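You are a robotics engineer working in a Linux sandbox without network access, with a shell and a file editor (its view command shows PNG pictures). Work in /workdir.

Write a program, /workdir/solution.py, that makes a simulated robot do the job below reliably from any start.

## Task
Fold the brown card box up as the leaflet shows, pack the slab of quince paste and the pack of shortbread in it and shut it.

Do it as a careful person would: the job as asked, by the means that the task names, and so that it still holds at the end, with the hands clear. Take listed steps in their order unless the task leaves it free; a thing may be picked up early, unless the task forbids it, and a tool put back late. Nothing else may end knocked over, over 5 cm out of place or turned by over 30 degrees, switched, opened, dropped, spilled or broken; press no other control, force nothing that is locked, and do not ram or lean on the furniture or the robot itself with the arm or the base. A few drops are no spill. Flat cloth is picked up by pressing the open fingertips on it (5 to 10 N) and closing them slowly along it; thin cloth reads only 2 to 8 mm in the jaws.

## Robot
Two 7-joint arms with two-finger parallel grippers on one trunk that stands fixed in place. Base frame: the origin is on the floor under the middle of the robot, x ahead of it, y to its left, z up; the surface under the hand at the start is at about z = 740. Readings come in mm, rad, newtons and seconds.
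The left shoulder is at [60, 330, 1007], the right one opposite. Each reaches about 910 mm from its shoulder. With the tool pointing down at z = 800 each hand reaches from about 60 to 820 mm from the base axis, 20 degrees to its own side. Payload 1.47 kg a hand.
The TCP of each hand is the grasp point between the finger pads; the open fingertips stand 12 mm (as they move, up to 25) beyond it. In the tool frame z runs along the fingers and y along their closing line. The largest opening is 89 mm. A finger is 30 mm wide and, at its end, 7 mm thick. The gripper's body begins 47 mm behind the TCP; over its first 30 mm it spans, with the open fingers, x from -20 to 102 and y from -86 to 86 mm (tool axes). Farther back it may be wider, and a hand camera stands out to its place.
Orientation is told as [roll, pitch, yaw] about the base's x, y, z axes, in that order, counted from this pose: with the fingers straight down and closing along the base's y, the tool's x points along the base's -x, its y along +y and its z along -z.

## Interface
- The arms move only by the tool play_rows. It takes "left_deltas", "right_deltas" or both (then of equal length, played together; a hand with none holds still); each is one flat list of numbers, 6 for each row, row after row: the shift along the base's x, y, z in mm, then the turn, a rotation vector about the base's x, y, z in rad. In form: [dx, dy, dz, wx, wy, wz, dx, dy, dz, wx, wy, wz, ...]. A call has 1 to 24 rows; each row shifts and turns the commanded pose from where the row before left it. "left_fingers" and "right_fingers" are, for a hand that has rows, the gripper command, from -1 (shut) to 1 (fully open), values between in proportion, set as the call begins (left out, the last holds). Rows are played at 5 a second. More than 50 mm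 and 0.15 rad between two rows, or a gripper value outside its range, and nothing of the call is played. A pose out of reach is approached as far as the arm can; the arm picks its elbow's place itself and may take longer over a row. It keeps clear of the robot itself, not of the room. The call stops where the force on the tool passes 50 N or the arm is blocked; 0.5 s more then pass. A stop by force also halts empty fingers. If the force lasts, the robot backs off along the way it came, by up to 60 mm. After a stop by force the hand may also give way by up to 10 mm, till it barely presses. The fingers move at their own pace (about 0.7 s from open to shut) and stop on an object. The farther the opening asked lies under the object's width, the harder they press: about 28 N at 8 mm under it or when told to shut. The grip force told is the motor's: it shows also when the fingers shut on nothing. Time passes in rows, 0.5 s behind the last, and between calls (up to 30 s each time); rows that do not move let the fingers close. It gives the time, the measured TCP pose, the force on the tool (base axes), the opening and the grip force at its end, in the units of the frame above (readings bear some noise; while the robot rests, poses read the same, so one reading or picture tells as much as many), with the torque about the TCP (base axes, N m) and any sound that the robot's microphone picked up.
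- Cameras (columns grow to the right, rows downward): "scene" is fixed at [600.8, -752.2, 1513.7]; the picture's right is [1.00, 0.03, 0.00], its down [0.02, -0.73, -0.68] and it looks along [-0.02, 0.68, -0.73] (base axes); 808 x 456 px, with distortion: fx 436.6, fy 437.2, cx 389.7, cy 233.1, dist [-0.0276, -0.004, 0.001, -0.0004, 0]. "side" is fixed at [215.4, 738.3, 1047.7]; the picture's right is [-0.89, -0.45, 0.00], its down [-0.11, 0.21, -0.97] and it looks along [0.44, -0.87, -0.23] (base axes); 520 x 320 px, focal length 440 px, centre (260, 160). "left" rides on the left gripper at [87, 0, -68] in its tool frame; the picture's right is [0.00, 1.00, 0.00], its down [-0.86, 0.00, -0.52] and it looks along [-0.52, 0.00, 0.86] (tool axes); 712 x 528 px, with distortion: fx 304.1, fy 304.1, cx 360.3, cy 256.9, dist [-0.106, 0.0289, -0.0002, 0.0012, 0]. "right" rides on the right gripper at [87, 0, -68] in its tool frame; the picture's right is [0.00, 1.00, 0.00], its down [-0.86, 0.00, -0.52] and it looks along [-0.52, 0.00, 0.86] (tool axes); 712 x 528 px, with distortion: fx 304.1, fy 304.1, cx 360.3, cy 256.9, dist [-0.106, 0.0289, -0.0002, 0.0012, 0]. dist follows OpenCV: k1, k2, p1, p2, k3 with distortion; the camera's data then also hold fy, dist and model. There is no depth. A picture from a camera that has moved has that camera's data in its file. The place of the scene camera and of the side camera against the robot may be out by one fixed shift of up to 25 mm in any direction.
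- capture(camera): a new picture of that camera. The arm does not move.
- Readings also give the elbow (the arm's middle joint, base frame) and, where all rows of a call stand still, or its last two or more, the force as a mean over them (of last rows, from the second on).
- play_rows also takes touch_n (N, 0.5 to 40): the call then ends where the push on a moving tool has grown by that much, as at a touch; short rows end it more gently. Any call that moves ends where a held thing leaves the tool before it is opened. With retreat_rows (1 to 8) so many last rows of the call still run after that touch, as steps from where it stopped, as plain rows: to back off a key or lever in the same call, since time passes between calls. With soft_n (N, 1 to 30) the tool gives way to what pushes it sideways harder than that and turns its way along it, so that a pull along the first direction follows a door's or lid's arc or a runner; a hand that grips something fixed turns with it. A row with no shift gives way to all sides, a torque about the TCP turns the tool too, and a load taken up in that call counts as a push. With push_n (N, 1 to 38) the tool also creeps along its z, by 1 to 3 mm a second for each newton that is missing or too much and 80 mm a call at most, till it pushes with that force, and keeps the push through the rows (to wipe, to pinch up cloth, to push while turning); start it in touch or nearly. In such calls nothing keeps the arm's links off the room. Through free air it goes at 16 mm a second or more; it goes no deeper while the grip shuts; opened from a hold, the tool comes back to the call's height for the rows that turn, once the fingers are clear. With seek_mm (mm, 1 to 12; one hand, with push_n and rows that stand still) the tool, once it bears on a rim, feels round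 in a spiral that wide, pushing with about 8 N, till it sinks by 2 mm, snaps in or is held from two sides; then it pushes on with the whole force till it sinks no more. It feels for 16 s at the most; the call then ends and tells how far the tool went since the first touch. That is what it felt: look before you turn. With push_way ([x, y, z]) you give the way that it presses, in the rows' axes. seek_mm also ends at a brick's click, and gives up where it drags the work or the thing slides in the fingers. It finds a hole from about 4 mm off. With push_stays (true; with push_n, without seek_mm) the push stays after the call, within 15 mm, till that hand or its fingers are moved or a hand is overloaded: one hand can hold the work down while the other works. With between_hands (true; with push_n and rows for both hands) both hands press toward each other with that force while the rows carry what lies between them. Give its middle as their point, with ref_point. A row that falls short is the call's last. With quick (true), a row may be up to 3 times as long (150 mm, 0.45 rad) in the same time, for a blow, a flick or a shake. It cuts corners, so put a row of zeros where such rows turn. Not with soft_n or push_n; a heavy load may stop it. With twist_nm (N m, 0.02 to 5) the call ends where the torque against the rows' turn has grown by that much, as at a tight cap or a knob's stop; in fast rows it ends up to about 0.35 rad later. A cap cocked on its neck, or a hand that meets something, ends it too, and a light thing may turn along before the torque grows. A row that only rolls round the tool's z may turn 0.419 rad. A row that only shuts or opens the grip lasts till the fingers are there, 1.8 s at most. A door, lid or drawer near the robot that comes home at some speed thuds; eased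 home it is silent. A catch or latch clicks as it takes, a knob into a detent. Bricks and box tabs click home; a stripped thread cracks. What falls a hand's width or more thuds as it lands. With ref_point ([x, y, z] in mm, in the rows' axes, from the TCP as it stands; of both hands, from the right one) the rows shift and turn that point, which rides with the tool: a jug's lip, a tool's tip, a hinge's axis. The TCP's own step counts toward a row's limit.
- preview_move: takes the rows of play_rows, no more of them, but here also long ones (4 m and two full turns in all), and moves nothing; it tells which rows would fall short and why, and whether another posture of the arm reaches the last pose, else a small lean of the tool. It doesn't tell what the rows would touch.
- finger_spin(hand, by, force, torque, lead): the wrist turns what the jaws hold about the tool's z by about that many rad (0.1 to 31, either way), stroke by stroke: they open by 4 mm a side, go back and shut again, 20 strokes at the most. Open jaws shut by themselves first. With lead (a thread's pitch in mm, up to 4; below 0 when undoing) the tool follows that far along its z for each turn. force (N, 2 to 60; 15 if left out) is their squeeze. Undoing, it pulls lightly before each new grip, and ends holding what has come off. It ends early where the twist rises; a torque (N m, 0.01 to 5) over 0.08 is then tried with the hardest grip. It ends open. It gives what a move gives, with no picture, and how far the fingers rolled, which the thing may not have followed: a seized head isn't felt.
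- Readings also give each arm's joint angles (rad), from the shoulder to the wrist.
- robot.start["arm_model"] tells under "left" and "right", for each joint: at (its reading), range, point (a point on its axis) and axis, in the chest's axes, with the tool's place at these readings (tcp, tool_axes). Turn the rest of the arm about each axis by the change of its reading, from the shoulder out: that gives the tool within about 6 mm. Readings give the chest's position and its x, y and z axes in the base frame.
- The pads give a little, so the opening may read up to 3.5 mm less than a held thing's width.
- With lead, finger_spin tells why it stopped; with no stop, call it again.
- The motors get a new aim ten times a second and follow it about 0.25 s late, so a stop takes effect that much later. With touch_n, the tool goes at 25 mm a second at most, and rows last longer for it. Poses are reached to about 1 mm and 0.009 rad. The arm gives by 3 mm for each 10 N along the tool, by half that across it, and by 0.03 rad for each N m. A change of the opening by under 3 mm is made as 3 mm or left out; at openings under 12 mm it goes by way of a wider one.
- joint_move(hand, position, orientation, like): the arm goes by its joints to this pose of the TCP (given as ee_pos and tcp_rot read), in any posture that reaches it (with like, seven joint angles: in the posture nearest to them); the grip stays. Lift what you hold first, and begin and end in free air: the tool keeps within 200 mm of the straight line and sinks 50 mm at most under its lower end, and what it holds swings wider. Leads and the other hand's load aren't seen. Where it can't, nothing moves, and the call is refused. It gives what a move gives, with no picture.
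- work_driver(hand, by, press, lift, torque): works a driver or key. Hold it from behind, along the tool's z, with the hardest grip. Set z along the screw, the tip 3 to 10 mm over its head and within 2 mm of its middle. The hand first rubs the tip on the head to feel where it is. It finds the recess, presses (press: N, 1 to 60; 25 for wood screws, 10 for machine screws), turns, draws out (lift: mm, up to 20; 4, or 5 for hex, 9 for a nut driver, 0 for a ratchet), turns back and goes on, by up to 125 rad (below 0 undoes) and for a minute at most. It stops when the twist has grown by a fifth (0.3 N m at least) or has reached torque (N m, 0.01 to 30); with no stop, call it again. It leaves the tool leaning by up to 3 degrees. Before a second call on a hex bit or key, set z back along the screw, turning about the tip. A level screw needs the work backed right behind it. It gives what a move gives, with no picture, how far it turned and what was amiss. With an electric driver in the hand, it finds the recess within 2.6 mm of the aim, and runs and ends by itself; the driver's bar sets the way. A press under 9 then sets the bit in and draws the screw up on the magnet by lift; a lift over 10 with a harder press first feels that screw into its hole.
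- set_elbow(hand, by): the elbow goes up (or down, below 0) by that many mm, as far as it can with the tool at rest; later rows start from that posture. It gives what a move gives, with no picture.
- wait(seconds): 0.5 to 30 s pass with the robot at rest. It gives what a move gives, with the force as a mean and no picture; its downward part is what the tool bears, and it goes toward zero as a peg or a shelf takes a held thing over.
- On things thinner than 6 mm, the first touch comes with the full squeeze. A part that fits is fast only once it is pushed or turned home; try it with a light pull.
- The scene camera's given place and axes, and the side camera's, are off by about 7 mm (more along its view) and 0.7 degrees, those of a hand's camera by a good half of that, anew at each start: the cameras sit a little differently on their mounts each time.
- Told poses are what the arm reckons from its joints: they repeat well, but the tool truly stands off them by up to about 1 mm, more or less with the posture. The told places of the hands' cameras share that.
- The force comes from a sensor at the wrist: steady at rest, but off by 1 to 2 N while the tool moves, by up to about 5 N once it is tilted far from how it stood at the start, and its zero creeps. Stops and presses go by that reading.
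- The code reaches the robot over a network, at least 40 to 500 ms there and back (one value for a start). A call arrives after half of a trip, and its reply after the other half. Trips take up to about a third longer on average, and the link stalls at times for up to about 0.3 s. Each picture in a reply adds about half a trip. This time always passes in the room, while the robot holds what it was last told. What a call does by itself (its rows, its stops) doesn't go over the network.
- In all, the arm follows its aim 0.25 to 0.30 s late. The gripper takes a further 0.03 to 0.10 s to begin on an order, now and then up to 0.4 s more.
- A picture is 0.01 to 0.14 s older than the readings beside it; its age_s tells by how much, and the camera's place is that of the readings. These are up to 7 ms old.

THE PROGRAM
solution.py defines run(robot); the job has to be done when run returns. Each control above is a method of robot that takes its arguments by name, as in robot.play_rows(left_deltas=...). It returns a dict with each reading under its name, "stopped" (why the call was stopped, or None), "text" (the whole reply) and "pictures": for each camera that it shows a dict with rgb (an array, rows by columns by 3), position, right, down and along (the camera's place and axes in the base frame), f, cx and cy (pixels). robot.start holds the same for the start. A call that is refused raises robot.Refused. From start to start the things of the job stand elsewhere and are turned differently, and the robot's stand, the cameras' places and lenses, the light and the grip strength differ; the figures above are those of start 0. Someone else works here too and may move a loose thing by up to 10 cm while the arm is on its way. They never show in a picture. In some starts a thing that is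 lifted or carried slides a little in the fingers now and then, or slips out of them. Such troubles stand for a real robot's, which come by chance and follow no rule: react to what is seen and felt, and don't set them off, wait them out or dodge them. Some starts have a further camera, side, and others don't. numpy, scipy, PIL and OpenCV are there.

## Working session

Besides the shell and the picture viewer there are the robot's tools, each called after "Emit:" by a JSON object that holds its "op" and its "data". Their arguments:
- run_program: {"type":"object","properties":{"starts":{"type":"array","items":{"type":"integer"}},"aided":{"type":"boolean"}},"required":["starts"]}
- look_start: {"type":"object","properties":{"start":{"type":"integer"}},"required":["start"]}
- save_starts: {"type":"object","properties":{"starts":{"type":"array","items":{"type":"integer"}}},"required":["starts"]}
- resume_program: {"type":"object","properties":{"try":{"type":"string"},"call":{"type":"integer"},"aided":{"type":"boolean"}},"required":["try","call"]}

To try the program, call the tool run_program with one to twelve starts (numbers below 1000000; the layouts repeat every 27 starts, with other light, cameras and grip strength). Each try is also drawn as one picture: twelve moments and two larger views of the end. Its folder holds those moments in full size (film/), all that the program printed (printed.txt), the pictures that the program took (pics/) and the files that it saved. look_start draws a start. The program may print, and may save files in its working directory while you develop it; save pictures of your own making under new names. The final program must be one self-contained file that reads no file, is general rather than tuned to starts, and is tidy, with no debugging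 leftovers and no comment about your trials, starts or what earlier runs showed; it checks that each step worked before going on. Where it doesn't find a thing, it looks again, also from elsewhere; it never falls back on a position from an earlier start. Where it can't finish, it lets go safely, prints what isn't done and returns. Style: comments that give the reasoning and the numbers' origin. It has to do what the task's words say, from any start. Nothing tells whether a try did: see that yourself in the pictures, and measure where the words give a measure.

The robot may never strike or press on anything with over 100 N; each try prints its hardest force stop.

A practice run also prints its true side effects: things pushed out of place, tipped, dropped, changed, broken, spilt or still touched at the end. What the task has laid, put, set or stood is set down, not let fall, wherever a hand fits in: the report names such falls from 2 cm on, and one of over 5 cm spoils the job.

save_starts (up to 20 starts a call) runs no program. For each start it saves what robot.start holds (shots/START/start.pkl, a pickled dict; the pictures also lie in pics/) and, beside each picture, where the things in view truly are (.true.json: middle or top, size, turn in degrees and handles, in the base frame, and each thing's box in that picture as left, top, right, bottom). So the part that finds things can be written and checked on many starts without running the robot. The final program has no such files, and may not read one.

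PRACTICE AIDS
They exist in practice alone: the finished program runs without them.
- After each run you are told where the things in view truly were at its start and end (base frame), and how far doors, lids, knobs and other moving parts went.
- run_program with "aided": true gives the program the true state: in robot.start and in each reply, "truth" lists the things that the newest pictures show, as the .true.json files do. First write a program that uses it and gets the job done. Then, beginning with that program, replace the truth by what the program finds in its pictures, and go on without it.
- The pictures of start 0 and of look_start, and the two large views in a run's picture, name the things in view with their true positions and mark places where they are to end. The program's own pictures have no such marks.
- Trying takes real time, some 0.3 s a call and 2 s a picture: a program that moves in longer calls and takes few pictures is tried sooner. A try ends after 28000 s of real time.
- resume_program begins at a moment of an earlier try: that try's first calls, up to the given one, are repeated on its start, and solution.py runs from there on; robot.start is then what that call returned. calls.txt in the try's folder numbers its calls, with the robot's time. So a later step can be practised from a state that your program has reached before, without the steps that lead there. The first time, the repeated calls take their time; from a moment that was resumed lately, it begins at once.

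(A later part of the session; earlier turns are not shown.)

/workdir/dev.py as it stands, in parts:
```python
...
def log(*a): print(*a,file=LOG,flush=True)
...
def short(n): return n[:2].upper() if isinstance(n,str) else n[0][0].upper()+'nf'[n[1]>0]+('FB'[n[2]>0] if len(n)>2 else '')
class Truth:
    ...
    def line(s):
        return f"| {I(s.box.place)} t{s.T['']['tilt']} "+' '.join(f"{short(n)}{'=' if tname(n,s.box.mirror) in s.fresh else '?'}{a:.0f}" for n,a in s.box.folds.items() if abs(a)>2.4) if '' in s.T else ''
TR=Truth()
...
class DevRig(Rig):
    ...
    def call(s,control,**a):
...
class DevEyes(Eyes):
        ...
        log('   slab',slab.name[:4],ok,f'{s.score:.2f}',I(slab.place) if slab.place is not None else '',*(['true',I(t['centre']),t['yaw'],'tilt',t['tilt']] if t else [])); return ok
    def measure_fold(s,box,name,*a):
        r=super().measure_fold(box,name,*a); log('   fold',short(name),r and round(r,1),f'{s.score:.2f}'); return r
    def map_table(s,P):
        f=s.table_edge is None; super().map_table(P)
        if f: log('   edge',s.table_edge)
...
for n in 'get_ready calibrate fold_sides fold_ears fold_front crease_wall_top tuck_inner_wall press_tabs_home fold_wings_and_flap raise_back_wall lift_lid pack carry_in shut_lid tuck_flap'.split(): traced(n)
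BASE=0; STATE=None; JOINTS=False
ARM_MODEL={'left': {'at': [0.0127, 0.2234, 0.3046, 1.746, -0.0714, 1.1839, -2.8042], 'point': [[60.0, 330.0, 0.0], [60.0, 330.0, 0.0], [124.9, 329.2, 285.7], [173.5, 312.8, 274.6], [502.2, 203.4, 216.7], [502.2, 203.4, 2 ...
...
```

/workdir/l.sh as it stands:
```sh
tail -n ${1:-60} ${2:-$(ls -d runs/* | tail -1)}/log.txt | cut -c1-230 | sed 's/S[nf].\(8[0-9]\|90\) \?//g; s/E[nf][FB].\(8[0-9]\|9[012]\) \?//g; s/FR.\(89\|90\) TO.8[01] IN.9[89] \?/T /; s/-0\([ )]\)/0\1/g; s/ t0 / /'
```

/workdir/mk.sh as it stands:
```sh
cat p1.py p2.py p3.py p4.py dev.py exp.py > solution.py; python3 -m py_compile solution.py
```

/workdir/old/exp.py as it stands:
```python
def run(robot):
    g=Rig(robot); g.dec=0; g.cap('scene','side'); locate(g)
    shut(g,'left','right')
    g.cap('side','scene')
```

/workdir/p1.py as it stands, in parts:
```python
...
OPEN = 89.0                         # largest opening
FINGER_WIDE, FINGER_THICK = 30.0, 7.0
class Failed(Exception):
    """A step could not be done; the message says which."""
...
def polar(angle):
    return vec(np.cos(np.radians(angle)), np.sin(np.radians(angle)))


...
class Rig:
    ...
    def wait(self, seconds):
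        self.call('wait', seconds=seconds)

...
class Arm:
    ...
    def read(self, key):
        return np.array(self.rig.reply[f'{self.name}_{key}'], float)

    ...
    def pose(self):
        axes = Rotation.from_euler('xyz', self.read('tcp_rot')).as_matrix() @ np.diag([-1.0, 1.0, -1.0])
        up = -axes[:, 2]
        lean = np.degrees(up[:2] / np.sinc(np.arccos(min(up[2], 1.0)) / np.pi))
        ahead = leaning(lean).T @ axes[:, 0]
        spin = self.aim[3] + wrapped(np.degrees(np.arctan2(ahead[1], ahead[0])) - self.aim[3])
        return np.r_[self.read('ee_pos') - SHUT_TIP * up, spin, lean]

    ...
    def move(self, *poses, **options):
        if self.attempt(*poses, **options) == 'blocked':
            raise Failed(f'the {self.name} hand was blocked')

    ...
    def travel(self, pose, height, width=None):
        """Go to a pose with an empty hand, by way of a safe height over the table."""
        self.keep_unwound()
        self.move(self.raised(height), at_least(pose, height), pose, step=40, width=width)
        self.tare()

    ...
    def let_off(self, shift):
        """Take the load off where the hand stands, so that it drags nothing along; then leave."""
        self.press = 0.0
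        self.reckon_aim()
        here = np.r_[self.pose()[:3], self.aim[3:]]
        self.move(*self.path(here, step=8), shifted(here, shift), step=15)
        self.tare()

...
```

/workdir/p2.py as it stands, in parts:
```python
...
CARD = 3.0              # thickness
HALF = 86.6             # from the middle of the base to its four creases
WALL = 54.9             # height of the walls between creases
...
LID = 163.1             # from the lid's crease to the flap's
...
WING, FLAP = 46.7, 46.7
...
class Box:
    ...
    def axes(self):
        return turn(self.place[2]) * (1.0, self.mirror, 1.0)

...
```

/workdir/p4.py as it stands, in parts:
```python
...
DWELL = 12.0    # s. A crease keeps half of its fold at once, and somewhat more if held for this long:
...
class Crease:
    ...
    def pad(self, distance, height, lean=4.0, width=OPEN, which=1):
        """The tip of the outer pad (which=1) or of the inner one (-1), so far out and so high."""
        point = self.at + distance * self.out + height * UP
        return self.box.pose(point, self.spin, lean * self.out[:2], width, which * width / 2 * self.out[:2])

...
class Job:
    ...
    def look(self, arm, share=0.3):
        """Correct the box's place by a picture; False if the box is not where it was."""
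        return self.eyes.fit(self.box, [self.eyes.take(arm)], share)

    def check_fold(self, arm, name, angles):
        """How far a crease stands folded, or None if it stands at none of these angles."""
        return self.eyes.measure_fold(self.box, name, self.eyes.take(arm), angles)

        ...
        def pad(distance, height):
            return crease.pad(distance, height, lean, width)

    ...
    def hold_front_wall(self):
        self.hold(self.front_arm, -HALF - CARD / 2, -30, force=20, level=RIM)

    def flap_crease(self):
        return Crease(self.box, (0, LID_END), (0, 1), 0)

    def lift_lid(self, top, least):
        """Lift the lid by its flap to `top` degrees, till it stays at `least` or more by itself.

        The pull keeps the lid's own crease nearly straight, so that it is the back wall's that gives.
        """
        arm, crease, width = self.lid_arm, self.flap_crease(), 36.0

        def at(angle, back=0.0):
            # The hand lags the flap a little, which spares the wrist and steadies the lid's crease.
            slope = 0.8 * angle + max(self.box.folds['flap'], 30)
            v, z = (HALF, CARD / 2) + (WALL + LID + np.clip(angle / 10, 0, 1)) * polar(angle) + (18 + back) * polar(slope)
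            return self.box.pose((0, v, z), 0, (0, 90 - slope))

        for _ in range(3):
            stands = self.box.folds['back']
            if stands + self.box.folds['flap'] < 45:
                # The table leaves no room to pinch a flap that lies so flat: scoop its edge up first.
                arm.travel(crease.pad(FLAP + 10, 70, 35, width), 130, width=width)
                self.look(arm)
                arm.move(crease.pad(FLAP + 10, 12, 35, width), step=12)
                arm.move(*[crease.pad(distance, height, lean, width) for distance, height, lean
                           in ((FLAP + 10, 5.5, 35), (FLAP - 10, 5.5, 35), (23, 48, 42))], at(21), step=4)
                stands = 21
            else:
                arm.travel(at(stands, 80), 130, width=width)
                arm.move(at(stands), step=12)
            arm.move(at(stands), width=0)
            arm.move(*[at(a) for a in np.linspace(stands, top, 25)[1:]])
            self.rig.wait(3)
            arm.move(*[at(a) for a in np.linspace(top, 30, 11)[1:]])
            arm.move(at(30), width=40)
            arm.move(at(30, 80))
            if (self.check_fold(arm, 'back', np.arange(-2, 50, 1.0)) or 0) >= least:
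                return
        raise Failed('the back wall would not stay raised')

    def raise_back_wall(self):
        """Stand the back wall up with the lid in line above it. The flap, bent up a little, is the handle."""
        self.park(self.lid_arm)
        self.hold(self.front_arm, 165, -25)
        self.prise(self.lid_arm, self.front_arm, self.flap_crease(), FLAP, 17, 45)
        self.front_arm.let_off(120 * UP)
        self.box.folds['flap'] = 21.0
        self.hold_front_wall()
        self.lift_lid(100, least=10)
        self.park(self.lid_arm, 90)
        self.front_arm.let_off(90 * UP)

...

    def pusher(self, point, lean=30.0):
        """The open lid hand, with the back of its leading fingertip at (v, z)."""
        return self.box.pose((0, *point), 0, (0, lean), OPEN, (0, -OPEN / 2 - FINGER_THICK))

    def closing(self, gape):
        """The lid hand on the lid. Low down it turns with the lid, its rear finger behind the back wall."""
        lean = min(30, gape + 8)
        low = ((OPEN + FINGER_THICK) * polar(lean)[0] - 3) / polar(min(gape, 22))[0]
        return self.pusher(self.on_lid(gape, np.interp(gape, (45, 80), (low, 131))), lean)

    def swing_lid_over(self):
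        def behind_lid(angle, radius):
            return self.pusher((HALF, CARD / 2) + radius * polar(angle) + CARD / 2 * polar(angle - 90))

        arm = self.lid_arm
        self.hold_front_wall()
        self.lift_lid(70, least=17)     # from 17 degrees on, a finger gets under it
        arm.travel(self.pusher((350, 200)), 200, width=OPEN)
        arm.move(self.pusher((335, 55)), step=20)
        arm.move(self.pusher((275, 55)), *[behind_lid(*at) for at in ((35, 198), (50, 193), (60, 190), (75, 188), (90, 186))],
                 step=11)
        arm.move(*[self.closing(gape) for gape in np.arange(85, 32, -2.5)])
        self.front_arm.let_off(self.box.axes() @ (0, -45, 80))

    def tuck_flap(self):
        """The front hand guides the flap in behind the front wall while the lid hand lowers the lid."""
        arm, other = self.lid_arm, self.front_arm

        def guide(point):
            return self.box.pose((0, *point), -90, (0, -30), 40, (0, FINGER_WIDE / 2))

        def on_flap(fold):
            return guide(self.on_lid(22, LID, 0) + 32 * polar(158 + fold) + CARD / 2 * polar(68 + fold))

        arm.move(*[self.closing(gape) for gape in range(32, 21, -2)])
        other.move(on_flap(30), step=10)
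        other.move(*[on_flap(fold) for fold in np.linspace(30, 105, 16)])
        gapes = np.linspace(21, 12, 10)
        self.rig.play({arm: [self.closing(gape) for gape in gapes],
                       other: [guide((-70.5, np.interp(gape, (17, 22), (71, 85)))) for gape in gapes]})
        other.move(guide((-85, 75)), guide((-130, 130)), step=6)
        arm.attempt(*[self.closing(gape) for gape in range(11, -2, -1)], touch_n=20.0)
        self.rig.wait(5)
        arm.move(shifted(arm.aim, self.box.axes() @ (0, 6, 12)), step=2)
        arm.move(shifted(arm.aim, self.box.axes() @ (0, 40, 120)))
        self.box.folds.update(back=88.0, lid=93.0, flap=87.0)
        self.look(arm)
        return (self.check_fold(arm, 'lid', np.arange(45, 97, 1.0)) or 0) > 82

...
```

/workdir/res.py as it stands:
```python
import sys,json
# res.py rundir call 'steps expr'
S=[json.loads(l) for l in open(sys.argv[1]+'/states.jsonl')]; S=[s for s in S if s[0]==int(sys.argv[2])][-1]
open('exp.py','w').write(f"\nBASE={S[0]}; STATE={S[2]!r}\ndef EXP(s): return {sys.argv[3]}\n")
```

```bash
cd /workdir && sh l.sh 200 runs/057_start35 | cut -c1-200
```

```text
== raise_back_wall 203 494s
204 park:912 H(-19 451 200) f(0 0 0) w0  | 562 -108 -1 T 
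205 hold:923 F(1 165 98) f(1 0 0) w30  | 562 -108 -1 T 
   fit True 96 109 moved -0.4 0.6 0.0 err 2.0 -0.1 0.2 
207 hold:932 F(0 165 19) f(0 0 0) w30  
208 hold:933 F(1 164 10) f(0 0 0) w30 TOUCH 
209 hold:935 F(0 165 9) f(-1 0 34) w32  
210 prise:957 H(0 312 81) f(0 0 0) w89 Ff(0 0 34)  
211 brace:944 F(0 165 9) f(-3 -7 36) w33  
212 brace:944 F(0 165 9) f(0 -7 35) w34  
   fit True 85 101 moved -0.0 -0.8 0.1 err 1.7 -0.9 0.2 
214 meet_edge:950 H(-1 313 -4) f(0 0 0) w89 Ff(0 -8 36)  
215 meet_edge:951 H(-1 313 -9) f(0 0 0) w89 Ff(0 -7 35) TOUCH 
216 meet_edge:952 H(0 306 -9) f(1 3 0) w89 Ff(0 -7 35)  
217 prise:962 H(0 306 -9) f(1 17 0) w89 Ff(0 -8 36)  
218 prise:964 H(0 284 30) f(-4 10 12) w89 Ff(0 -7 35)  | 562 -108 -1 T FL=59 
219 prise:966 H(1 302 31) f(0 0 0) w89 Ff(-1 -8 36)  | 562 -108 -1 T FL=26 
220 brace:944 F(0 166 9) f(1 -2 36) w34  
221 raise_back_wall:1199 F(-1 166 40) f(0 0 0) w30 LEFT 
222 raise_back_wall:1199 F(0 166 129) f(0 0 0) w30  
223 hold:923 F(0 -87 148) f(0 0 0) w30  
   fit True 96 104 moved 0.4 1.9 0.2 err 2.5 1.1 0.4 
225 hold:932 F(0 -88 66) f(0 0 0) w30  
226 hold:933 F(0 -88 58) f(0 0 1) w30 TOUCH 
227 hold:935 F(0 -89 57) f(0 -1 19) w31  
== lift_lid 227 542s
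228 lift_lid:1175 H(0 347 80) f(0 0 0) w36 Ff(0 -1 19)  
   fit True 193 300 moved 0.2 -2.5 0.3 err 2.6 -1.4 0.7 | 562 -108 -1 T FL=26 
230 lift_lid:1177 H(0 346 22) f(0 0 0) w36 Ff(0 -1 19)  
231 lift_lid:1178 H(0 310 74) f(0 1 0) w36 Ff(0 -2 19)  | 562 -108 -1 T LI=6 FL=31 
232 lift_lid:1178 H(0 303 93) f(0 1 0) w36 Ff(-1 -2 18)  | 562 -108 -1 t1 T LI=8 FL=31 
233 lift_lid:1184 H(0 305 93) f(-1 3 0) w3 Ff(0 -2 19)  | 562 -108 -1 T LI=13 FL=24 
234 lift_lid:1185 H(-2 64 238) f(0 1 3) w3 J[0.8 1.0 -0.1 0.4 -0.1 1.9 0.7] Ff(1 -1 18) left hand out of reach, approached as far as the arm can: row 23 (row 23: the arm is stretched; short by 8.0 mm 
235 lift_lid:1186 Hf(0 1 3) Ff(1 -1 18)  | 562 -107 -1 T BA=85 LI=14 FL=8 
236 lift_lid:1187 H(2 290 126) f(0 6 3) w3 Ff(1 -3 18)  | 562 -107 -1 T BA?85 LI=4 FL=24 
237 lift_lid:1188 H(2 290 126) f(0 0 0) w40 Ff(1 -2 18)  | 562 -107 -1 T BA?85 LI=3 FL=24 
238 lift_lid:1189 H(-1 331 187) f(0 0 0) w40 Ff(1 -2 18)  | 562 -107 -1 T BA?85 LI=3 FL=24 
   fold BA 29.0 58.00
240 park:912 H(-20 449 199) f(0 0 0) w40 Ff(1 -2 18)  | 562 -107 -1 T BA=27 LI=3 FL=24 
241 raise_back_wall:1204 F(-1 -88 146) f(0 0 0) w30  
== fold_wings_and_flap 241 576s
242 hold:923 F(0 115 81) f(0 1 0) w89  | 562 -107 -1 T BA=27 LI=3 FL=24 
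   fit True 49 78 moved 0.2 3.2 -0.7 err 2.0 1.3 0.4 
244 hold:932 F(0 115 -1) f(0 0 0) w89  | 562 -102 -1 t19 T BA=24 FL?24 
245 hold:933 F(0 115 -9) f(0 -1 2) w89 TOUCH | 562 -107 -1 T FL?24 
246 hold:935 F(0 114 -10) f(3 0 33) w90  
247 prise:957 H(91 256 80) f(0 0 0) w89 Ff(2 -1 35)  | 562 -107 -1 T FL=24 
248 brace:944 F(0 114 -10) f(-9 -2 36) w90  
249 brace:944 F(0 114 -10) f(-6 1 36) w90  
   fit True 125 200 moved -0.6 -1.5 -0.3 err 1.5 -0.8 0.0 
251 meet_edge:950 H(90 255 -4) f(0 0 0) w89 Ff(-6 0 36)  
252 meet_edge:951 H(90 255 -9) f(0 -1 1) w89 Ff(-6 0 36) TOUCH 
253 meet_edge:952 H(84 255 -9) f(0 0 1) w89 Ff(-6 0 36)  
254 prise:962 H(81 255 -10) f(13 2 2) w89 Ff(-7 -1 36)  | 563 -107 0 T FL=24 
255 prise:964 H(64 257 21) f(11 4 5) w89 Ff(-8 -2 37)  | 564 -107 1 T FL=24 Wf=43 
256 prise:966 H(83 257 21) f(0 0 0) w89 Ff(-8 -2 37)  | 564 -107 1 T FL=24 Wf=17 
257 brace:944 F(-1 114 -11) f(-1 1 34) w90  
   fit True 84 135 moved 1.1 0.7 1.4 err 1.1 -0.2 -0.1 
259 fold_up:990 H(122 255 34) f(1 0 0) w35 Ff(-3 -1 37)  
260 fold_up:991 H(119 255 6) f(0 0 0) w35 Ff(-3 -1 37)  
261 fold_up:993 H(69 255 40) f(4 -1 0) w36 Ff(-3 -1 37)  | 564 -107 1 T FL=24 Wf=82 
262 fold_up:999 H(36 254 20) f(1 1 4) w35 Ff(-3 -1 37)  | 564 -107 1 T FL=24 Wf=146 
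263 fold_up:1000 H(35 255 17) f(1 -1 3) w35 Ff(-3 -1 37)  | 564 -107 1 T FL=24 Wf=151 
264 fold_up:1001 Hf(1 -1 3) Ff(-3 -1 37)  | 564 -107 1 T FL=24 Wf=153 
265 fold_up:1003 H(84 255 34) f(0 0 0) w35 Ff(-3 -1 37)  | 564 -107 1 T FL=24 Wf=91 
266 fold_up:1005 H(85 256 110) f(0 0 0) w35 Ff(-3 -1 37)  
   fold Wf 90.4 0.39
268 prise:957 H(-90 254 80) f(0 0 0) w89 Ff(-3 -1 37)  
269 brace:944 F(1 114 -11) f(8 1 35) w90  
   fit True 206 263 moved 0.2 -0.1 0.0 err 1.3 -0.4 -0.0 
271 meet_edge:950 H(-90 255 -5) f(0 0 0) w89 Ff(9 1 35)  
272 meet_edge:951 H(-90 256 -12) f(0 0 0) w89 Ff(9 1 34)  
273 meet_edge:952 H(-85 255 -12) f(-3 0 0) w89 Ff(9 1 35)  
274 prise:962 H(-81 256 -12) f(-13 2 -1) w89 Ff(8 0 34)  | 561 -108 -1 T FL=24 Wf=91 
275 prise:964 H(-61 257 23) f(-11 5 6) w89 Ff(9 0 34)  | 560 -110 -2 T FL=24 Wn=50 Wf=91 
276 prise:966 H(-80 257 24) f(0 0 0) w89 Ff(8 0 35)  | 560 -110 -2 T FL=24 Wn=21 Wf=91 
277 brace:944 F(1 111 -11) f(2 0 36) w91  
   fit True 98 108 moved -3.0 -3.0 -2.5 err 2.3 -0.4 0.1 
279 fold_up:990 H(-122 255 33) f(0 0 0) w36 Ff(2 0 36)  
280 fold_up:991 H(-120 255 6) f(0 0 0) w36 Ff(2 0 36)  
281 fold_up:993 H(-68 255 38) f(-4 -1 -2) w36 Ff(2 0 36)  | 560 -110 -2 T FL=24 Wn=88 Wf=91 
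282 fold_up:999 H(-34 255 18) f(-4 0 2) w36 Ff(2 0 36)  | 560 -110 -2 T FL=24 Wn=152 Wf=91 
283 fold_up:1000 H(-34 254 18) f(-3 -1 3) w36 Ff(2 0 36)  | 560 -110 -2 T FL=24 Wn=153 Wf=91 
284 fold_up:1001 Hf(-3 0 2) Ff(2 0 36)  
285 fold_up:1003 H(-86 255 32) f(0 0 0) w36 Ff(2 0 36)  | 560 -110 -2 T FL=24 Wn=92 Wf=91 
286 fold_up:1005 H(-85 255 110) f(0 0 0) w36 Ff(2 0 36)  
   fold Wn 91.9 0.42
288 fold_wings_and_flap:1218 H(1 344 93) f(0 0 0) w36 Ff(2 0 36)  
   fit True 85 126 moved -1.4 -1.4 0.1 err 0.9 -1.9 0.2 
290 fold_up:990 H(-1 344 33) f(0 0 0) w36 Ff(2 0 36)  
291 fold_up:991 H(0 343 6) f(0 0 0) w36 Ff(2 0 36)  | 560 -110 -2 T FL=22 Wn=92 Wf=91 
292 fold_up:993 H(1 290 42) f(0 3 -1) w36 Ff(2 0 36)  | 560 -110 -2 T FL=87 Wn=92 Wf=91 
293 fold_up:999 H(0 278 37) f(0 3 -1) w36 Ff(2 0 36)  | 560 -110 -2 T FL=107 Wn=92 Wf=91 
294 fold_up:1000 H(0 276 37) f(-1 3 0) w36 Ff(2 0 36)  | 560 -110 -2 T FL=109 Wn=92 Wf=91 
295 fold_up:1001 Hf(-1 2 1) Ff(2 0 36)  | 560 -110 -2 T FL=110 Wn=92 Wf=91 
296 fold_up:1003 H(0 309 37) f(0 1 0) w36 Ff(2 0 36)  | 560 -110 -2 T FL=66 Wn=92 Wf=91 
297 fold_up:1005 H(-1 307 110) f(0 0 0) w36 Ff(2 0 36)  | 560 -110 -2 T FL=64 Wn=92 Wf=91 
   fold FL 63.4 42.50
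299 park:912 H(-20 450 200) f(0 1 0) w36 Ff(1 0 37)  
300 fold_wings_and_flap:1221 F(1 116 22) f(-1 0 0) w89 LEFT 
301 fold_wings_and_flap:1221 F(0 116 118) f(0 0 0) w89  
302 park:912 F(-20 -310 200) f(0 0 0) w89  | 560 -110 -2 T FL=64 Wn=92 Wf=91 
== pack 302 725s
303 grasp:1245 F(92 -314 107) f(0 0 0) w78  | 560 -110 -2 T FL=64 Wn=92 Wf=91 
304 approach:1230 F(92 -315 88) f(0 0 0) w78  
   slab slab True 0.89 645 -429 92 true 644 -429 748 92.0 tilt 0
306 approach:1230 F(94 -314 29) f(0 0 0) w78  | 560 -110 -2 T FL=64 Wn=92 Wf=91 
   slab slab True 0.85 645 -428 92 true 644 -429 748 92.0 tilt 0
308 grasp:1248 F(95 -313 24) f(0 0 0) w78  
309 grasp:1249 F(95 -313 1) f(0 0 0) w78  
310 grasp:1250 F(94 -314 2) f(0 0 0) w52  
== carry_in 310 735s
311 carry_in:1265 F(94 -314 13) f(0 0 -1) w52  
312 carry_in:1265 F(1 -18 75) f(0 0 -2) w52  
   fit True 71 108 moved 3.8 0.4 0.0 err 4.8 -1.4 0.1 | 560 -110 -2 T FL=64 Wn?92 Wf=91 
   slab slab True 0.81 560 -128 -2 true 562 -129 823 178.0 tilt 0
314 carry_in:1274 F(0 -18 75) f(0 0 0) w52  
315 carry_in:1275 F(-1 -18 8) f(0 0 0) w52  
316 carry_in:1276 F(0 -19 9) f(0 0 0) w52  
317 carry_in:1277 F(0 -19 4) f(0 0 1) w52 TOUCH 
318 carry_in:1278 F(0 -19 4) f(0 0 2) w58  
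319 carry_in:1279 F(0 -20 105) f(0 0 1) w58  
   slab slab True 0.77 565 -129 -2 true 565 -130 751 178.0 tilt 0
321 park:912 F(-21 -309 200) f(0 0 1) w58  | 560 -110 -2 T FL=64 Wn=92 Wf=91 
== pack 321 754s
322 grasp:1245 H(28 566 107) f(0 0 0) w78  | 560 -110 -2 T FL=64 Wn=92 Wf=91 
323 approach:1230 H(28 565 88) f(0 0 0) w78  
   slab pack True 0.70 610 452 103 true 610 452 748 103.0 tilt 0
325 approach:1230 H(27 563 29) f(0 -1 0) w78  
   slab pack True 0.67 610 452 103 true 610 452 748 103.0 tilt 0
327 grasp:1248 H(28 564 24) f(0 1 0) w78  
328 grasp:1249 H(27 565 1) f(0 0 0) w78  
329 grasp:1250 H(27 564 2) f(0 1 0) w52  
== carry_in 329 764s
330 carry_in:1265 H(27 564 14) f(0 0 0) w52  
331 carry_in:1265 H(6 167 74) f(0 1 -1) w52  | 560 -110 -2 T FL=64 Wn=92 Wf=91 
332 carry_in:1265 H(-1 48 75) f(0 0 -1) w52  | 560 -110 -2 T FL?64 Wn=92 Wf=91 
   fit True 70 126 moved -3.1 -0.9 0.3 err 1.7 -2.3 0.5 
   slab pack True 0.51 567 -64 -2 true 567 -63 822 178.0 tilt 1
334 carry_in:1274 H(1 48 74) f(0 0 0) w52  
335 carry_in:1275 H(0 48 8) f(0 0 0) w52  
336 carry_in:1276 H(0 38 9) f(0 1 0) w52  
337 carry_in:1277 H(0 38 5) f(0 0 1) w52 TOUCH 
338 carry_in:1278 H(0 38 5) f(0 1 1) w59  
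339 carry_in:1279 H(0 38 104) f(0 0 1) w59  
   slab pack True 0.82 564 -76 -1 true 564 -74 751 179.0 tilt 0
341 park:912 H(-20 450 201) f(0 0 1) w59  | 560 -110 -2 T FL=64 Wn=92 Wf=91 
== shut_lid 341 786s
342 hold:923 F(1 -88 148) f(1 -1 0) w30  | 560 -110 -2 T FL=64 Wn=92 Wf=91 
   fit True 77 88 moved 0.9 3.3 -0.1 err 2.6 1.0 0.3 
344 hold:932 F(0 -88 65) f(0 0 0) w30  
345 hold:933 F(1 -88 58) f(0 -1 0) w30 TOUCH 
346 hold:935 F(0 -88 57) f(0 0 20) w30  
== lift_lid 346 797s
347 lift_lid:1182 H(0 349 89) f(0 0 0) w36 Ff(0 0 20)  
348 lift_lid:1183 H(0 312 18) f(0 0 0) w36 Ff(0 0 20)  
349 lift_lid:1184 H(0 312 18) f(-1 0 0) w3 Ff(0 0 20)  | 560 -110 -2 T FL=63 Wn=92 Wf=91 
350 lift_lid:1185 H(0 154 222) f(-1 1 -1) w3 Ff(1 -1 18)  | 560 -108 -2 T LI=10 FL=48 Wn=92 Wf=91 
351 lift_lid:1186 Hf(-1 1 -1) Ff(0 -1 20)  
352 lift_lid:1187 H(0 277 129) f(0 -1 -1) w3 Ff(0 -1 19)  | 560 -108 -2 T LI=5 FL=56 Wn=92 Wf=91 
353 lift_lid:1188 H(0 278 129) f(0 0 0) w40 Ff(0 -1 19)  | 560 -108 -2 T LI=2 FL=56 Wn=92 Wf=91 
354 lift_lid:1189 H(0 281 209) f(0 0 0) w40 Ff(0 -1 19)  
   fold BA 5.7 50.00
356 lift_lid:1182 H(0 341 113) f(0 0 0) w36 Ff(0 -1 19)  | 560 -108 -2 T LI=2 FL=56 Wn=92 Wf=91 
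357 lift_lid:1183 H(1 311 40) f(0 0 0) w36 Ff(0 -1 19)  
358 lift_lid:1184 H(0 308 39) f(0 -3 0) w3 Ff(0 -1 17)  | 560 -105 -2 T FL=59 Wn=92 Wf=91 
359 lift_lid:1185 H(0 152 222) f(-1 0 -1) w3 Ff(0 -1 19)  | 561 -103 -2 t2 T LI=9 FL=44 Wn=92 Wf=91 
360 lift_lid:1186 Ff(1 -1 19)  
361 lift_lid:1187 H(0 276 129) f(0 -2 -2) w3 Ff(0 -2 20)  | 561 -103 -2 t1 T LI=5 FL=53 Wn=92 Wf=91 
362 lift_lid:1188 H(0 277 129) f(0 0 0) w40 Ff(1 -1 19)  | 561 -103 -2 T LI=4 FL=56 Wn=92 Wf=91 
363 lift_lid:1189 H(0 281 208) f(0 0 0) w40 Ff(1 -1 19)  | 561 -103 -2 T LI?4 FL=57 Wn=92 Wf=91 
   fold BA 0.5 30.00
365 lift_lid:1182 H(1 349 91) f(0 1 0) w36 Ff(0 -1 19)  | 561 -103 -2 T LI=2 FL=57 Wn=92 Wf=91 
366 lift_lid:1183 H(0 312 18) f(0 -1 0) w36 Ff(1 -1 18)  | 561 -103 -2 T FL=59 Wn=92 Wf=91 
367 lift_lid:1184 H(-1 311 19) f(-1 -3 0) w3 Ff(1 0 17)  | 561 -102 -2 T BA=4 FL=58 Wn=92 Wf=91 
368 lift_lid:1185 H(0 152 223) f(-2 0 -1) w3 Ff(1 -2 19)  | 561 -100 -2 t4 T BA?4 LI=9 FL=42 Wn=92 Wf=91 
369 lift_lid:1186 Hf(-1 0 -1) Ff(1 -2 19)  | 562 -99 -2 t4 T BA?4 LI=9 FL=42 Wn=92 Wf=91 
370 lift_lid:1187 H(0 276 129) f(0 -2 -1) w3 Ff(1 -1 18)  | 561 -99 -2 t1 T BA=30 LI=4 FL=52 Wn=92 Wf=91 
371 lift_lid:1188 H(0 277 129) f(0 0 0) w40 Ff(2 -1 18)  | 561 -98 -2 T BA?30 LI=4 FL=56 Wn=92 Wf=91 
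372 lift_lid:1189 H(0 281 208) f(0 -1 0) w40 Ff(3 -1 17)  | 561 -98 -2 T BA?30 LI=2 FL=56 Wn=92 Wf=91 
   fold BA 1.5 15.50
FAILED the back wall would not stay raised
374 H(0 281 208) f(0 -1 0) w40 Ff(3 -1 18)  
375 H(0 281 209) f(0 0 0) w50 Ff(3 -1 18)  
376 H(0 281 260) f(0 0 0) w50 Ff(3 -1 17)  | 561 -98 -2 T BA=12 LI?2 FL=56 Wn=92 Wf?91 
377 F(-2 -90 50) f(0 -2 3) w29  
378 F(-2 -89 49) f(-1 1 -2) w40  | 562 -98 -2 T BA=12 LI?2 FL=56 Wn=92 Wf?91 
379 F(-2 -90 259) f(0 2 -3) w40  | 562 -98 -2 T BA=12 FL=56 Wn=92 Wf=91 
```

```bash
cd /workdir && ls start0/pics runs/057_start35 && ls *.png | head -50
```

```text
runs/057_start35:
calls.txt
film
film.png
joints.jsonl
log.txt
meta.jsonl
pics
printed.txt
solution.py
states.jsonl

start0/pics:
000_left.json
000_left.png
000_right.json
000_right.png
000_scene.json
000_scene.png
000_side.json
000_side.png
m.png
```

```bash
cd /workdir && python3 - <<'P'
import re
s=open('p4.py').read()
old=s[s.index("    def lift_lid(self, top, least):"):s.index("    def raise_back_wall(self):")]
new='''    def lift_lid(self, top, least):
        """Lift the lid by its flap to `top` degrees, till it stays at `least` or more by itself.

        Of the two creases in line, it is the back wall's that gives, for it has the longer lever.
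        """
        arm, crease, width = self.lid_arm, self.flap_crease(), 36.0

        def at(angle, back=0.0):
            # The hand lags the flap a little, which keeps the wrist within reach.
            slope = 0.7 * angle + max(self.box.folds['flap'], 33)
            v, z = (HALF, CARD / 2) + (WALL + LID - 0.5) * polar(angle) + (18 + back) * polar(slope)
            return self.box.pose((-min(30, 0.06 * self.box.place[0]), v, z), 0, (0, 90 - slope))

        for _ in range(3):
            stands = self.box.folds['back']
            if stands + self.box.folds['flap'] < 45:
                # The table leaves no room to pinch a flap that lies so flat: scoop its edge up first.
                arm.travel(crease.pad(FLAP + 10, 70, 35, width), 130, width=width)
                self.look(arm)
                arm.move(crease.pad(FLAP + 10, 12, 35, width), step=12)
                arm.move(*[crease.pad(distance, height, lean, width) for distance, height, lean
                           in ((FLAP + 10, 5.5, 35), (FLAP - 10, 5.5, 35), (23, 48, 42))], at(21), step=4)
                stands = 21
            else:
                arm.travel(at(stands, 80), 130, width=width)
                self.look(arm)
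                arm.move(at(stands), step=12)
            arm.move(at(stands), width=0)
            arm.move(*[at(a) for a in np.linspace(stands, top, 25)[1:]])
            self.rig.wait(DWELL)
            arm.move(*[at(a) for a in np.linspace(top, 25, 11)[1:]])
            arm.move(at(25), width=40)
            arm.move(at(25, 80))
            if (self.check_fold(arm, 'back', np.arange(-2, 50, 1.0)) or 0) >= least:
                return
        raise Failed('the back wall would not stay raised')

'''
new=new.replace("-min(30, 0.06 * self.box.place[0])","-30")
s=s.replace(old,new)
s=s.replace('''    def pusher(self, point, lean=30.0):
        """The open lid hand, with the back of its leading fingertip at (v, z)."""
        return self.box.pose((0, *point), 0, (0, lean), OPEN, (0, -OPEN / 2 - FINGER_THICK))
''','''    def pusher(self, point, lean=30.0, width=OPEN):
        """The lid hand, with the back of its leading fingertip at (v, z)."""
        return self.box.pose((0, *point), 0, (0, lean), width, (0, -width / 2 - FINGER_THICK))
''')
old=s[s.index("    def swing_lid_over(self):"):s.index("    def tuck_flap(self):")]
new='''    def swing_lid_over(self):
        def behind_lid(angle, radius, width):
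            return self.pusher((HALF, CARD / 2) + radius * polar(angle) + CARD / 2 * polar(angle - 90), width=width)

        arm = self.lid_arm
        self.hold_front_wall()
        self.lift_lid(75, least=5)      # from 5 degrees on, the shut fingers get under its end
        arm.travel(self.pusher((345, 100), width=0), 170, width=0)
        arm.move(self.pusher((325, 10), width=0), step=15)
        arm.move(*[behind_lid(*at, 0) for at in ((2.7, 210), (15, 203), (30, 195), (50, 183))], step=7)
        arm.move(*[behind_lid(63, 190, OPEN)] * 3, width=OPEN)
        arm.move(behind_lid(75, 188, OPEN), behind_lid(90, 186, OPEN), step=11)
        arm.move(*[self.closing(gape) for gape in np.arange(85, 32, -2.5)])
        self.front_arm.let_off(self.box.axes() @ (0, -45, 80))

'''
s=s.replace(old,new)
open('p4.py','w').write(s)
d=open('dev.py').read()
if 'PEEK' not in d:
    d=d.replace("    def measure_fold(s,box,name,*a):\n        r=super().measure_fold(box,name,*a); log('   fold',short(name),r and round(r,1),f'{s.score:.2f}'); return r",
    "    def measure_fold(s,box,name,*a):\n        r=super().measure_fold(box,name,*a)\n        if PEEK: s.rig.call('capture',camera='scene')\n        log('   fold',short(name),r and round(r,1),f'{s.score:.2f}',*([TR.line()] if PEEK else [])); return r")
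    d=d.replace("BASE=0; STATE=None; JOINTS=False","BASE=0; STATE=None; JOINTS=False; PEEK=False")
    open('dev.py','w').write(d)
P
python3 res.py runs/057_start35 341 '[s.shut_lid]' && echo "PEEK=True" >> exp.py && sh mk.sh && grep -n PEEK dev.py | head
```

```text
83:        if PEEK: s.rig.call('capture',camera='scene')
84:        log('   fold',short(name),r and round(r,1),f'{s.score:.2f}',*([TR.line()] if PEEK else [])); return r
107:BASE=0; STATE=None; JOINTS=False; PEEK=False
```

Emit:
{"op": "resume_program", "data": {"try": "057_start35", "call": 341, "aided": true}}

```text
start 35: the program ran to its end; ended at 883 s after 38 calls; force stops 0; side effects: none; picture: runs/058_start35/film.png
truly, at the start (base frame, mm): brown card box middle [653.0, -19.0, 741.0], turned 10.0 degrees; slab of quince paste middle [645.0, -413.0, 748.0], turned 92.0 degrees; brown card box inside top [652.0, -17.0, 743.0], turned 10.0 degrees; pack of shortbread middle [622.0, 402.0, 748.0], turned 103.0 degrees; brown card box left lid wing middle [512.0, 187.0, 741.0], turned to 0.0 degrees (shut 90.0, open 0.0); brown card box left back ear middle [521.0, 72.0, 741.0], turned to 0.0 degrees (shut 90.0, open 0.0); brown card box left front ear middle [560.0, -149.0, 741.0], turned to -0.0 degrees (shut 90.0, open 0.0); brown card box left side middle [540.0, -39.0, 741.0], turned to -0.0 degrees (shut 90.0, open 0.0); brown card box lid middle [614.0, 201.0, 741.0], turned to 0.0 degrees (shut 90.0, open 0.0); brown card box lid flap middle [597.0, 304.0, 741.0], turned to 0.0 degrees (shut 90.0, open 0.0); brown card box back wall middle [633.0, 94.0, 741.0], turned to -0.0 degrees (shut 90.0, open 0.0); brown card box front wall middle [672.0, -132.0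, 741.0], turned to -0.0 degrees (shut 90.0, open 0.0); brown card box wall top middle [678.0, -162.0, 741.0], turned to -0.0 degrees (shut 90.0, open 0.0); brown card box inner wall middle [683.0, -192.0, 741.0], turned to -0.0 degrees (shut 90.0, open 0.0); brown card box right lid wing middle [716.0, 222.0, 741.0], turned to 0.0 degrees (shut 90.0, open 0.0)
truly, at the end (base frame, mm): brown card box middle [560.0, -110.0, 741.0], turned -2.0 degrees; pack of shortbread middle [563.0, -74.0, 751.0], turned 179.0 degrees; brown card box wall top middle [557.0, -193.0, 797.0], turned to 81.2 degrees (shut 90.0, open 0.0); brown card box front wall middle [557.0, -196.0, 769.0], turned to 89.6 degrees (shut 90.0, open 0.0); brown card box inner wall middle [557.0, -189.0, 770.0], turned to 97.9 degrees (shut 90.0, open 0.0); brown card box lid flap middle [557.0, -185.0, 770.0], turned to 86.7 degrees (shut 90.0, open 0.0); brown card box right front ear middle [614.0, -195.0, 769.0], turned to 89.6 degrees (shut 90.0, open 0.0); brown card box lid middle [560.0, -103.0, 795.0], turned to 93.2 degrees (shut 90.0, open 0.0); brown card box left side middle [473.0, -107.0, 769.0], turned to 89.5 degrees (shut 90.0, open 0.0); brown card box left lid wing middle [478.0, -103.0, 773.0], turned to 91.5 degrees (shut 90.0, open 0.0); brown card box right lid wing middle [641.0, -108.0, 773.0], turned to 91.0 degrees (shut 90.0, open 0.0); brown card box right side middle [646.0, -112.0, 769.0], turned to 89.5 degrees (shut 90.0, open 0.0); brown card box back wall middle [562.0, -22.0, 769.0], turned to 88.2 degrees (shut 90.0, open 0.0); brown card box left back ear middle [505.0, -24.0, 769.0], turned to 89.5 degrees (shut 90.0, open 0.0); brown card box right back ear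 middle [620.0, -28.0, 769.0], turned to 89.5 degrees (shut 90.0, open 0.0)
truly, parts that move: brown card box left lid wing turns from 90 (shut) to 0 (open) degrees: 0 at the start, 0 to 153.4 on the way, 91.5 at the end; brown card box left back ear turns from 90 (shut) to 0 (open) degrees: 0 at the start, 0 to 90.2 on the way, 89.5 at the end; brown card box left front ear turns from 90 (shut) to 0 (open) degrees: -0 at the start, -0 to 90.2 on the way, 89.6 at the end; brown card box left side turns from 90 (shut) to 0 (open) degrees: -0 at the start, -0 to 89.5 on the way, 89.5 at the end; brown card box lid turns from 90 (shut) to 0 (open) degrees: 0 at the start, 0 to 93.2 on the way, 93.2 at the end; brown card box lid flap turns from 90 (shut) to 0 (open) degrees: 0 at the start, 0 to 109.7 on the way, 86.7 at the end; brown card box back wall turns from 90 (shut) to 0 (open) degrees: -0 at the start, -0.1 to 90.5 on the way, 88.2 at the end; brown card box front wall turns from 90 (shut) to 0 (open) degrees: -0 at the start, -0 to 90 on the way, 89.6 at the end
```

```bash
cd /workdir && sh l.sh 70 | cut -c1-200 | sed 's/W[nf].9[012] \?//g'
```

```text
== shut_lid 341 786s
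342 hold:923 F(0 -88 147) f(1 0 0) w30  | 560 -110 -2 T FL=64 
   fit True 86 96 moved 1.0 3.2 -0.1 err 2.7 0.9 0.4 
344 hold:932 F(0 -88 66) f(0 0 0) w30  
345 hold:933 F(1 -88 58) f(1 -1 0) w30 TOUCH 
346 hold:935 F(0 -88 58) f(1 -1 20) w30  
== lift_lid 346 796s
347 lift_lid:1182 H(-31 348 89) f(0 0 0) w36 Ff(1 -1 20)  | 560 -110 -2 T FL=64 
   fit True 88 140 moved -0.4 -1.0 -0.0 err 2.3 -0.2 0.4 
349 lift_lid:1184 H(-30 311 19) f(0 0 0) w36 Ff(1 -1 20)  
350 lift_lid:1185 H(-30 312 19) f(0 2 0) w3 Ff(0 -1 20)  
351 lift_lid:1186 H(-31 136 227) f(-1 2 0) w3 Ff(1 -1 19)  | 560 -110 -2 T LI=11 FL=39 
352 lift_lid:1187 Ff(1 -1 19)  
353 lift_lid:1188 H(-30 287 112) f(0 3 1) w3 Ff(1 -1 18)  | 560 -110 -2 T LI=5 FL=56 
354 lift_lid:1189 H(-30 287 111) f(0 1 0) w40 Ff(1 -1 19)  | 560 -109 -2 T LI=3 FL=56 
355 lift_lid:1190 H(-30 298 190) f(0 0 0) w40 Ff(1 -1 19)  | 560 -109 -2 T LI=3 FL=56 
   fold BA 15.7 70.50 | 560 -109 -2 T LI=3 FL=56 
358 swing_lid_over:1328 H(1 351 96) f(0 1 0) w0 Ff(1 -1 19)  | 560 -109 -2 T LI=3 FL=56 
359 swing_lid_over:1329 H(0 330 7) f(0 0 0) w0 Ff(0 -1 19)  
360 swing_lid_over:1330 H(-1 241 111) f(0 0 0) w0 Ff(1 -1 18)  | 560 -109 -2 T BA=40 LI=6 FL=68 
361 swing_lid_over:1330 H(0 211 137) f(0 0 0) w0 Ff(1 -2 18)  | 560 -109 -2 T BA=48 LI=7 FL=65 
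362 swing_lid_over:1331 H(0 212 133) f(0 0 0) w89 Ff(1 -2 18)  | 560 -109 -2 T BA=58 LI=9 FL=65 
363 swing_lid_over:1332 H(0 127 151) f(0 0 0) w89 Ff(1 -2 18)  | 560 -109 -2 T BA=82 LI=12 FL=64 
364 swing_lid_over:1333 H(0 53 68) f(0 1 1) w89 Ff(2 -2 18)  | 560 -109 -2 T BA=90 LI=57 FL=64 
365 swing_lid_over:1334 F(1 -133 136) f(0 0 0) w30  | 560 -109 -2 T BA=90 LI=57 FL=64 
== tuck_flap 365 849s
366 tuck_flap:1346 H(0 45 54) f(0 0 1) w89  | 560 -109 -2 T BA=90 LI=68 FL=64 
367 tuck_flap:1347 F(0 -109 106) f(0 0 0) w30  
368 tuck_flap:1348 Hf(0 1 1) F(1 -83 78) f(0 -2 0) w29  | 560 -109 -2 T BA=86 LI=72 FL=99 
369 tuck_flap:1350 H(0 44 49) f(-1 2 4) w89 F(0 -84 62) f(0 -2 -2) w30  | 560 -109 -2 T BA=87 LI=80 FL=101 
370 tuck_flap:1352 Hf(0 1 2) F(0 -142 122) f(0 0 0) w30  | 560 -109 -2 T BA=88 LI=81 FL=94 
371 tuck_flap:1353 H(0 44 38) f(0 0 2) w89  | 560 -109 -2 T BA=89 LI=92 FL=88 
372 tuck_flap:1354  | 560 -110 -2 T BA=89 LI=93 FL=87 
373 tuck_flap:1355 H(1 50 49) f(0 -1 0) w89  | 560 -110 -2 T BA=88 LI=93 FL=87 
374 tuck_flap:1356 H(0 90 169) f(0 0 0) w89  | 560 -110 -2 T BA=88 LI=93 FL=87 
   fit True 191 295 moved -0.1 1.2 0.0 err 2.4 0.9 0.2 | 560 -110 -2 T BA=88 LI=93 FL=87 
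   fold LI 89.2 31.00 | 560 -110 -2 T BA=88 LI=93 FL=87 
378 park:912 H(-21 450 200) f(0 0 0) w89  | 560 -110 -2 T BA=88 LI=93 FL=87 
379 park:912 F(-19 -309 199) f(-1 0 0) w30  | 560 -110 -2 T BA=88 LI=93 FL=87 
DONE | 560 -110 -2 T BA=88 LI=93 FL=87 [([565.0, -143.0, 751.0], 179.0), ([563.0, -74.0, 751.0], 179.0)]
```

View /workdir/runs/058_start35/film.png

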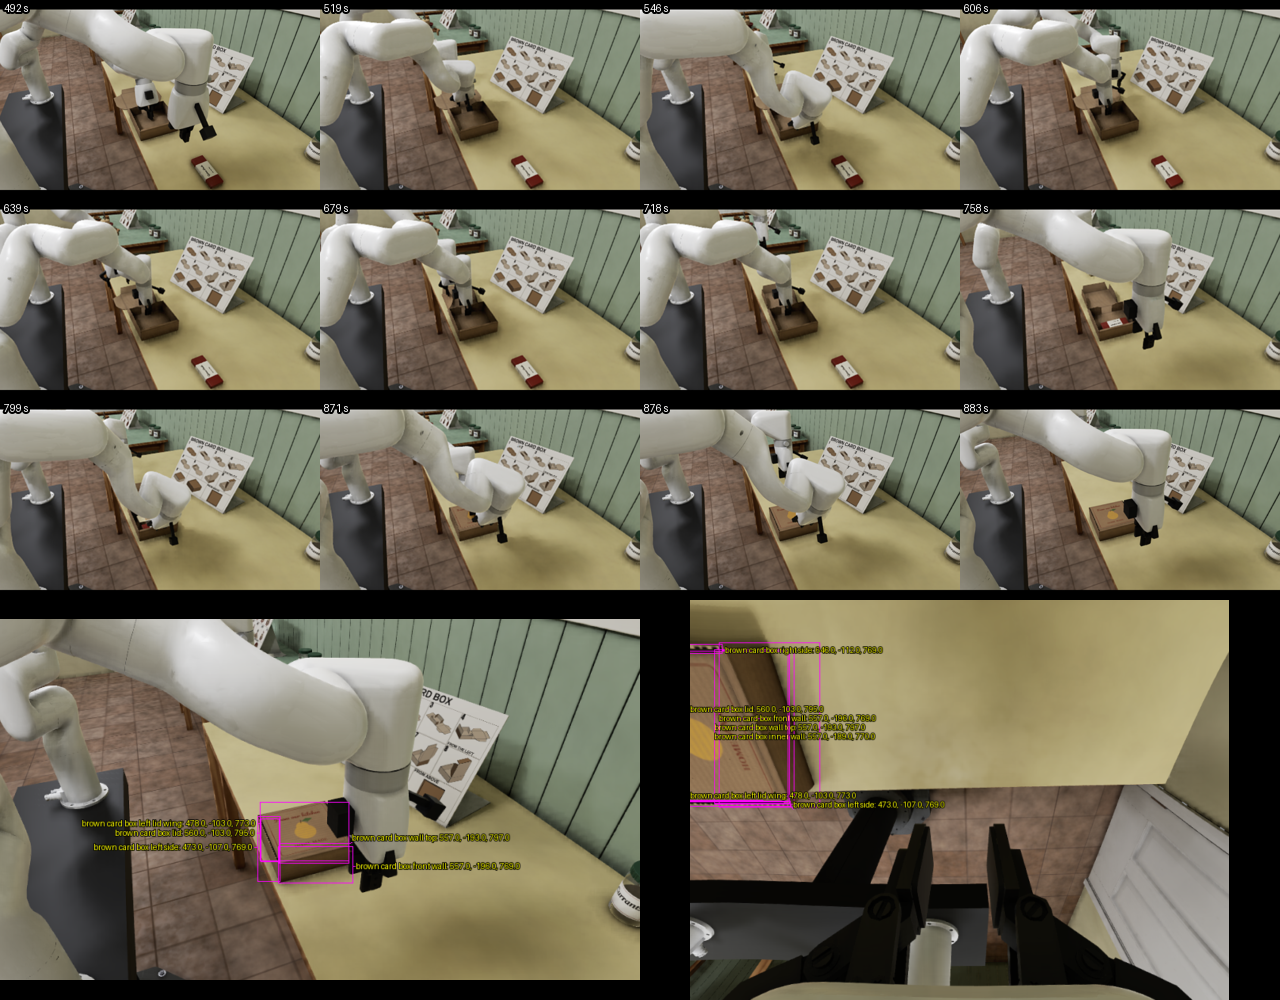

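```bash
cd /workdir && python3 - <<'P'
s=open('p4.py').read()
s=s.replace('''    def lift_lid(self, top, least):
        """Lift the lid by its flap to `top` degrees, till it stays at `least` or more by itself.
''','''    def lift_lid(self, top, dwell, least):
        """Lift the lid by its flap to `top` degrees, till it stays at `least` or more by itself.
''')
s=s.replace('''            self.rig.wait(DWELL)
            arm.move(*[at(a) for a in np.linspace(top, 25, 11)[1:]])''','''            self.rig.wait(dwell)
            arm.move(*[at(a) for a in np.linspace(top, 25, 11)[1:]])''')
s=s.replace("self.lift_lid(100, least=10)","self.lift_lid(100, dwell=1.0, least=10)")
s=s.replace("self.lift_lid(75, least=5)      #","self.lift_lid(75, DWELL, least=5)       #")
open('p4.py','w').write(s)
P
: > exp.py; sh mk.sh; python3 -c "import ast;ast.parse(open('solution.py').read())"
```

```text
(no output)
```

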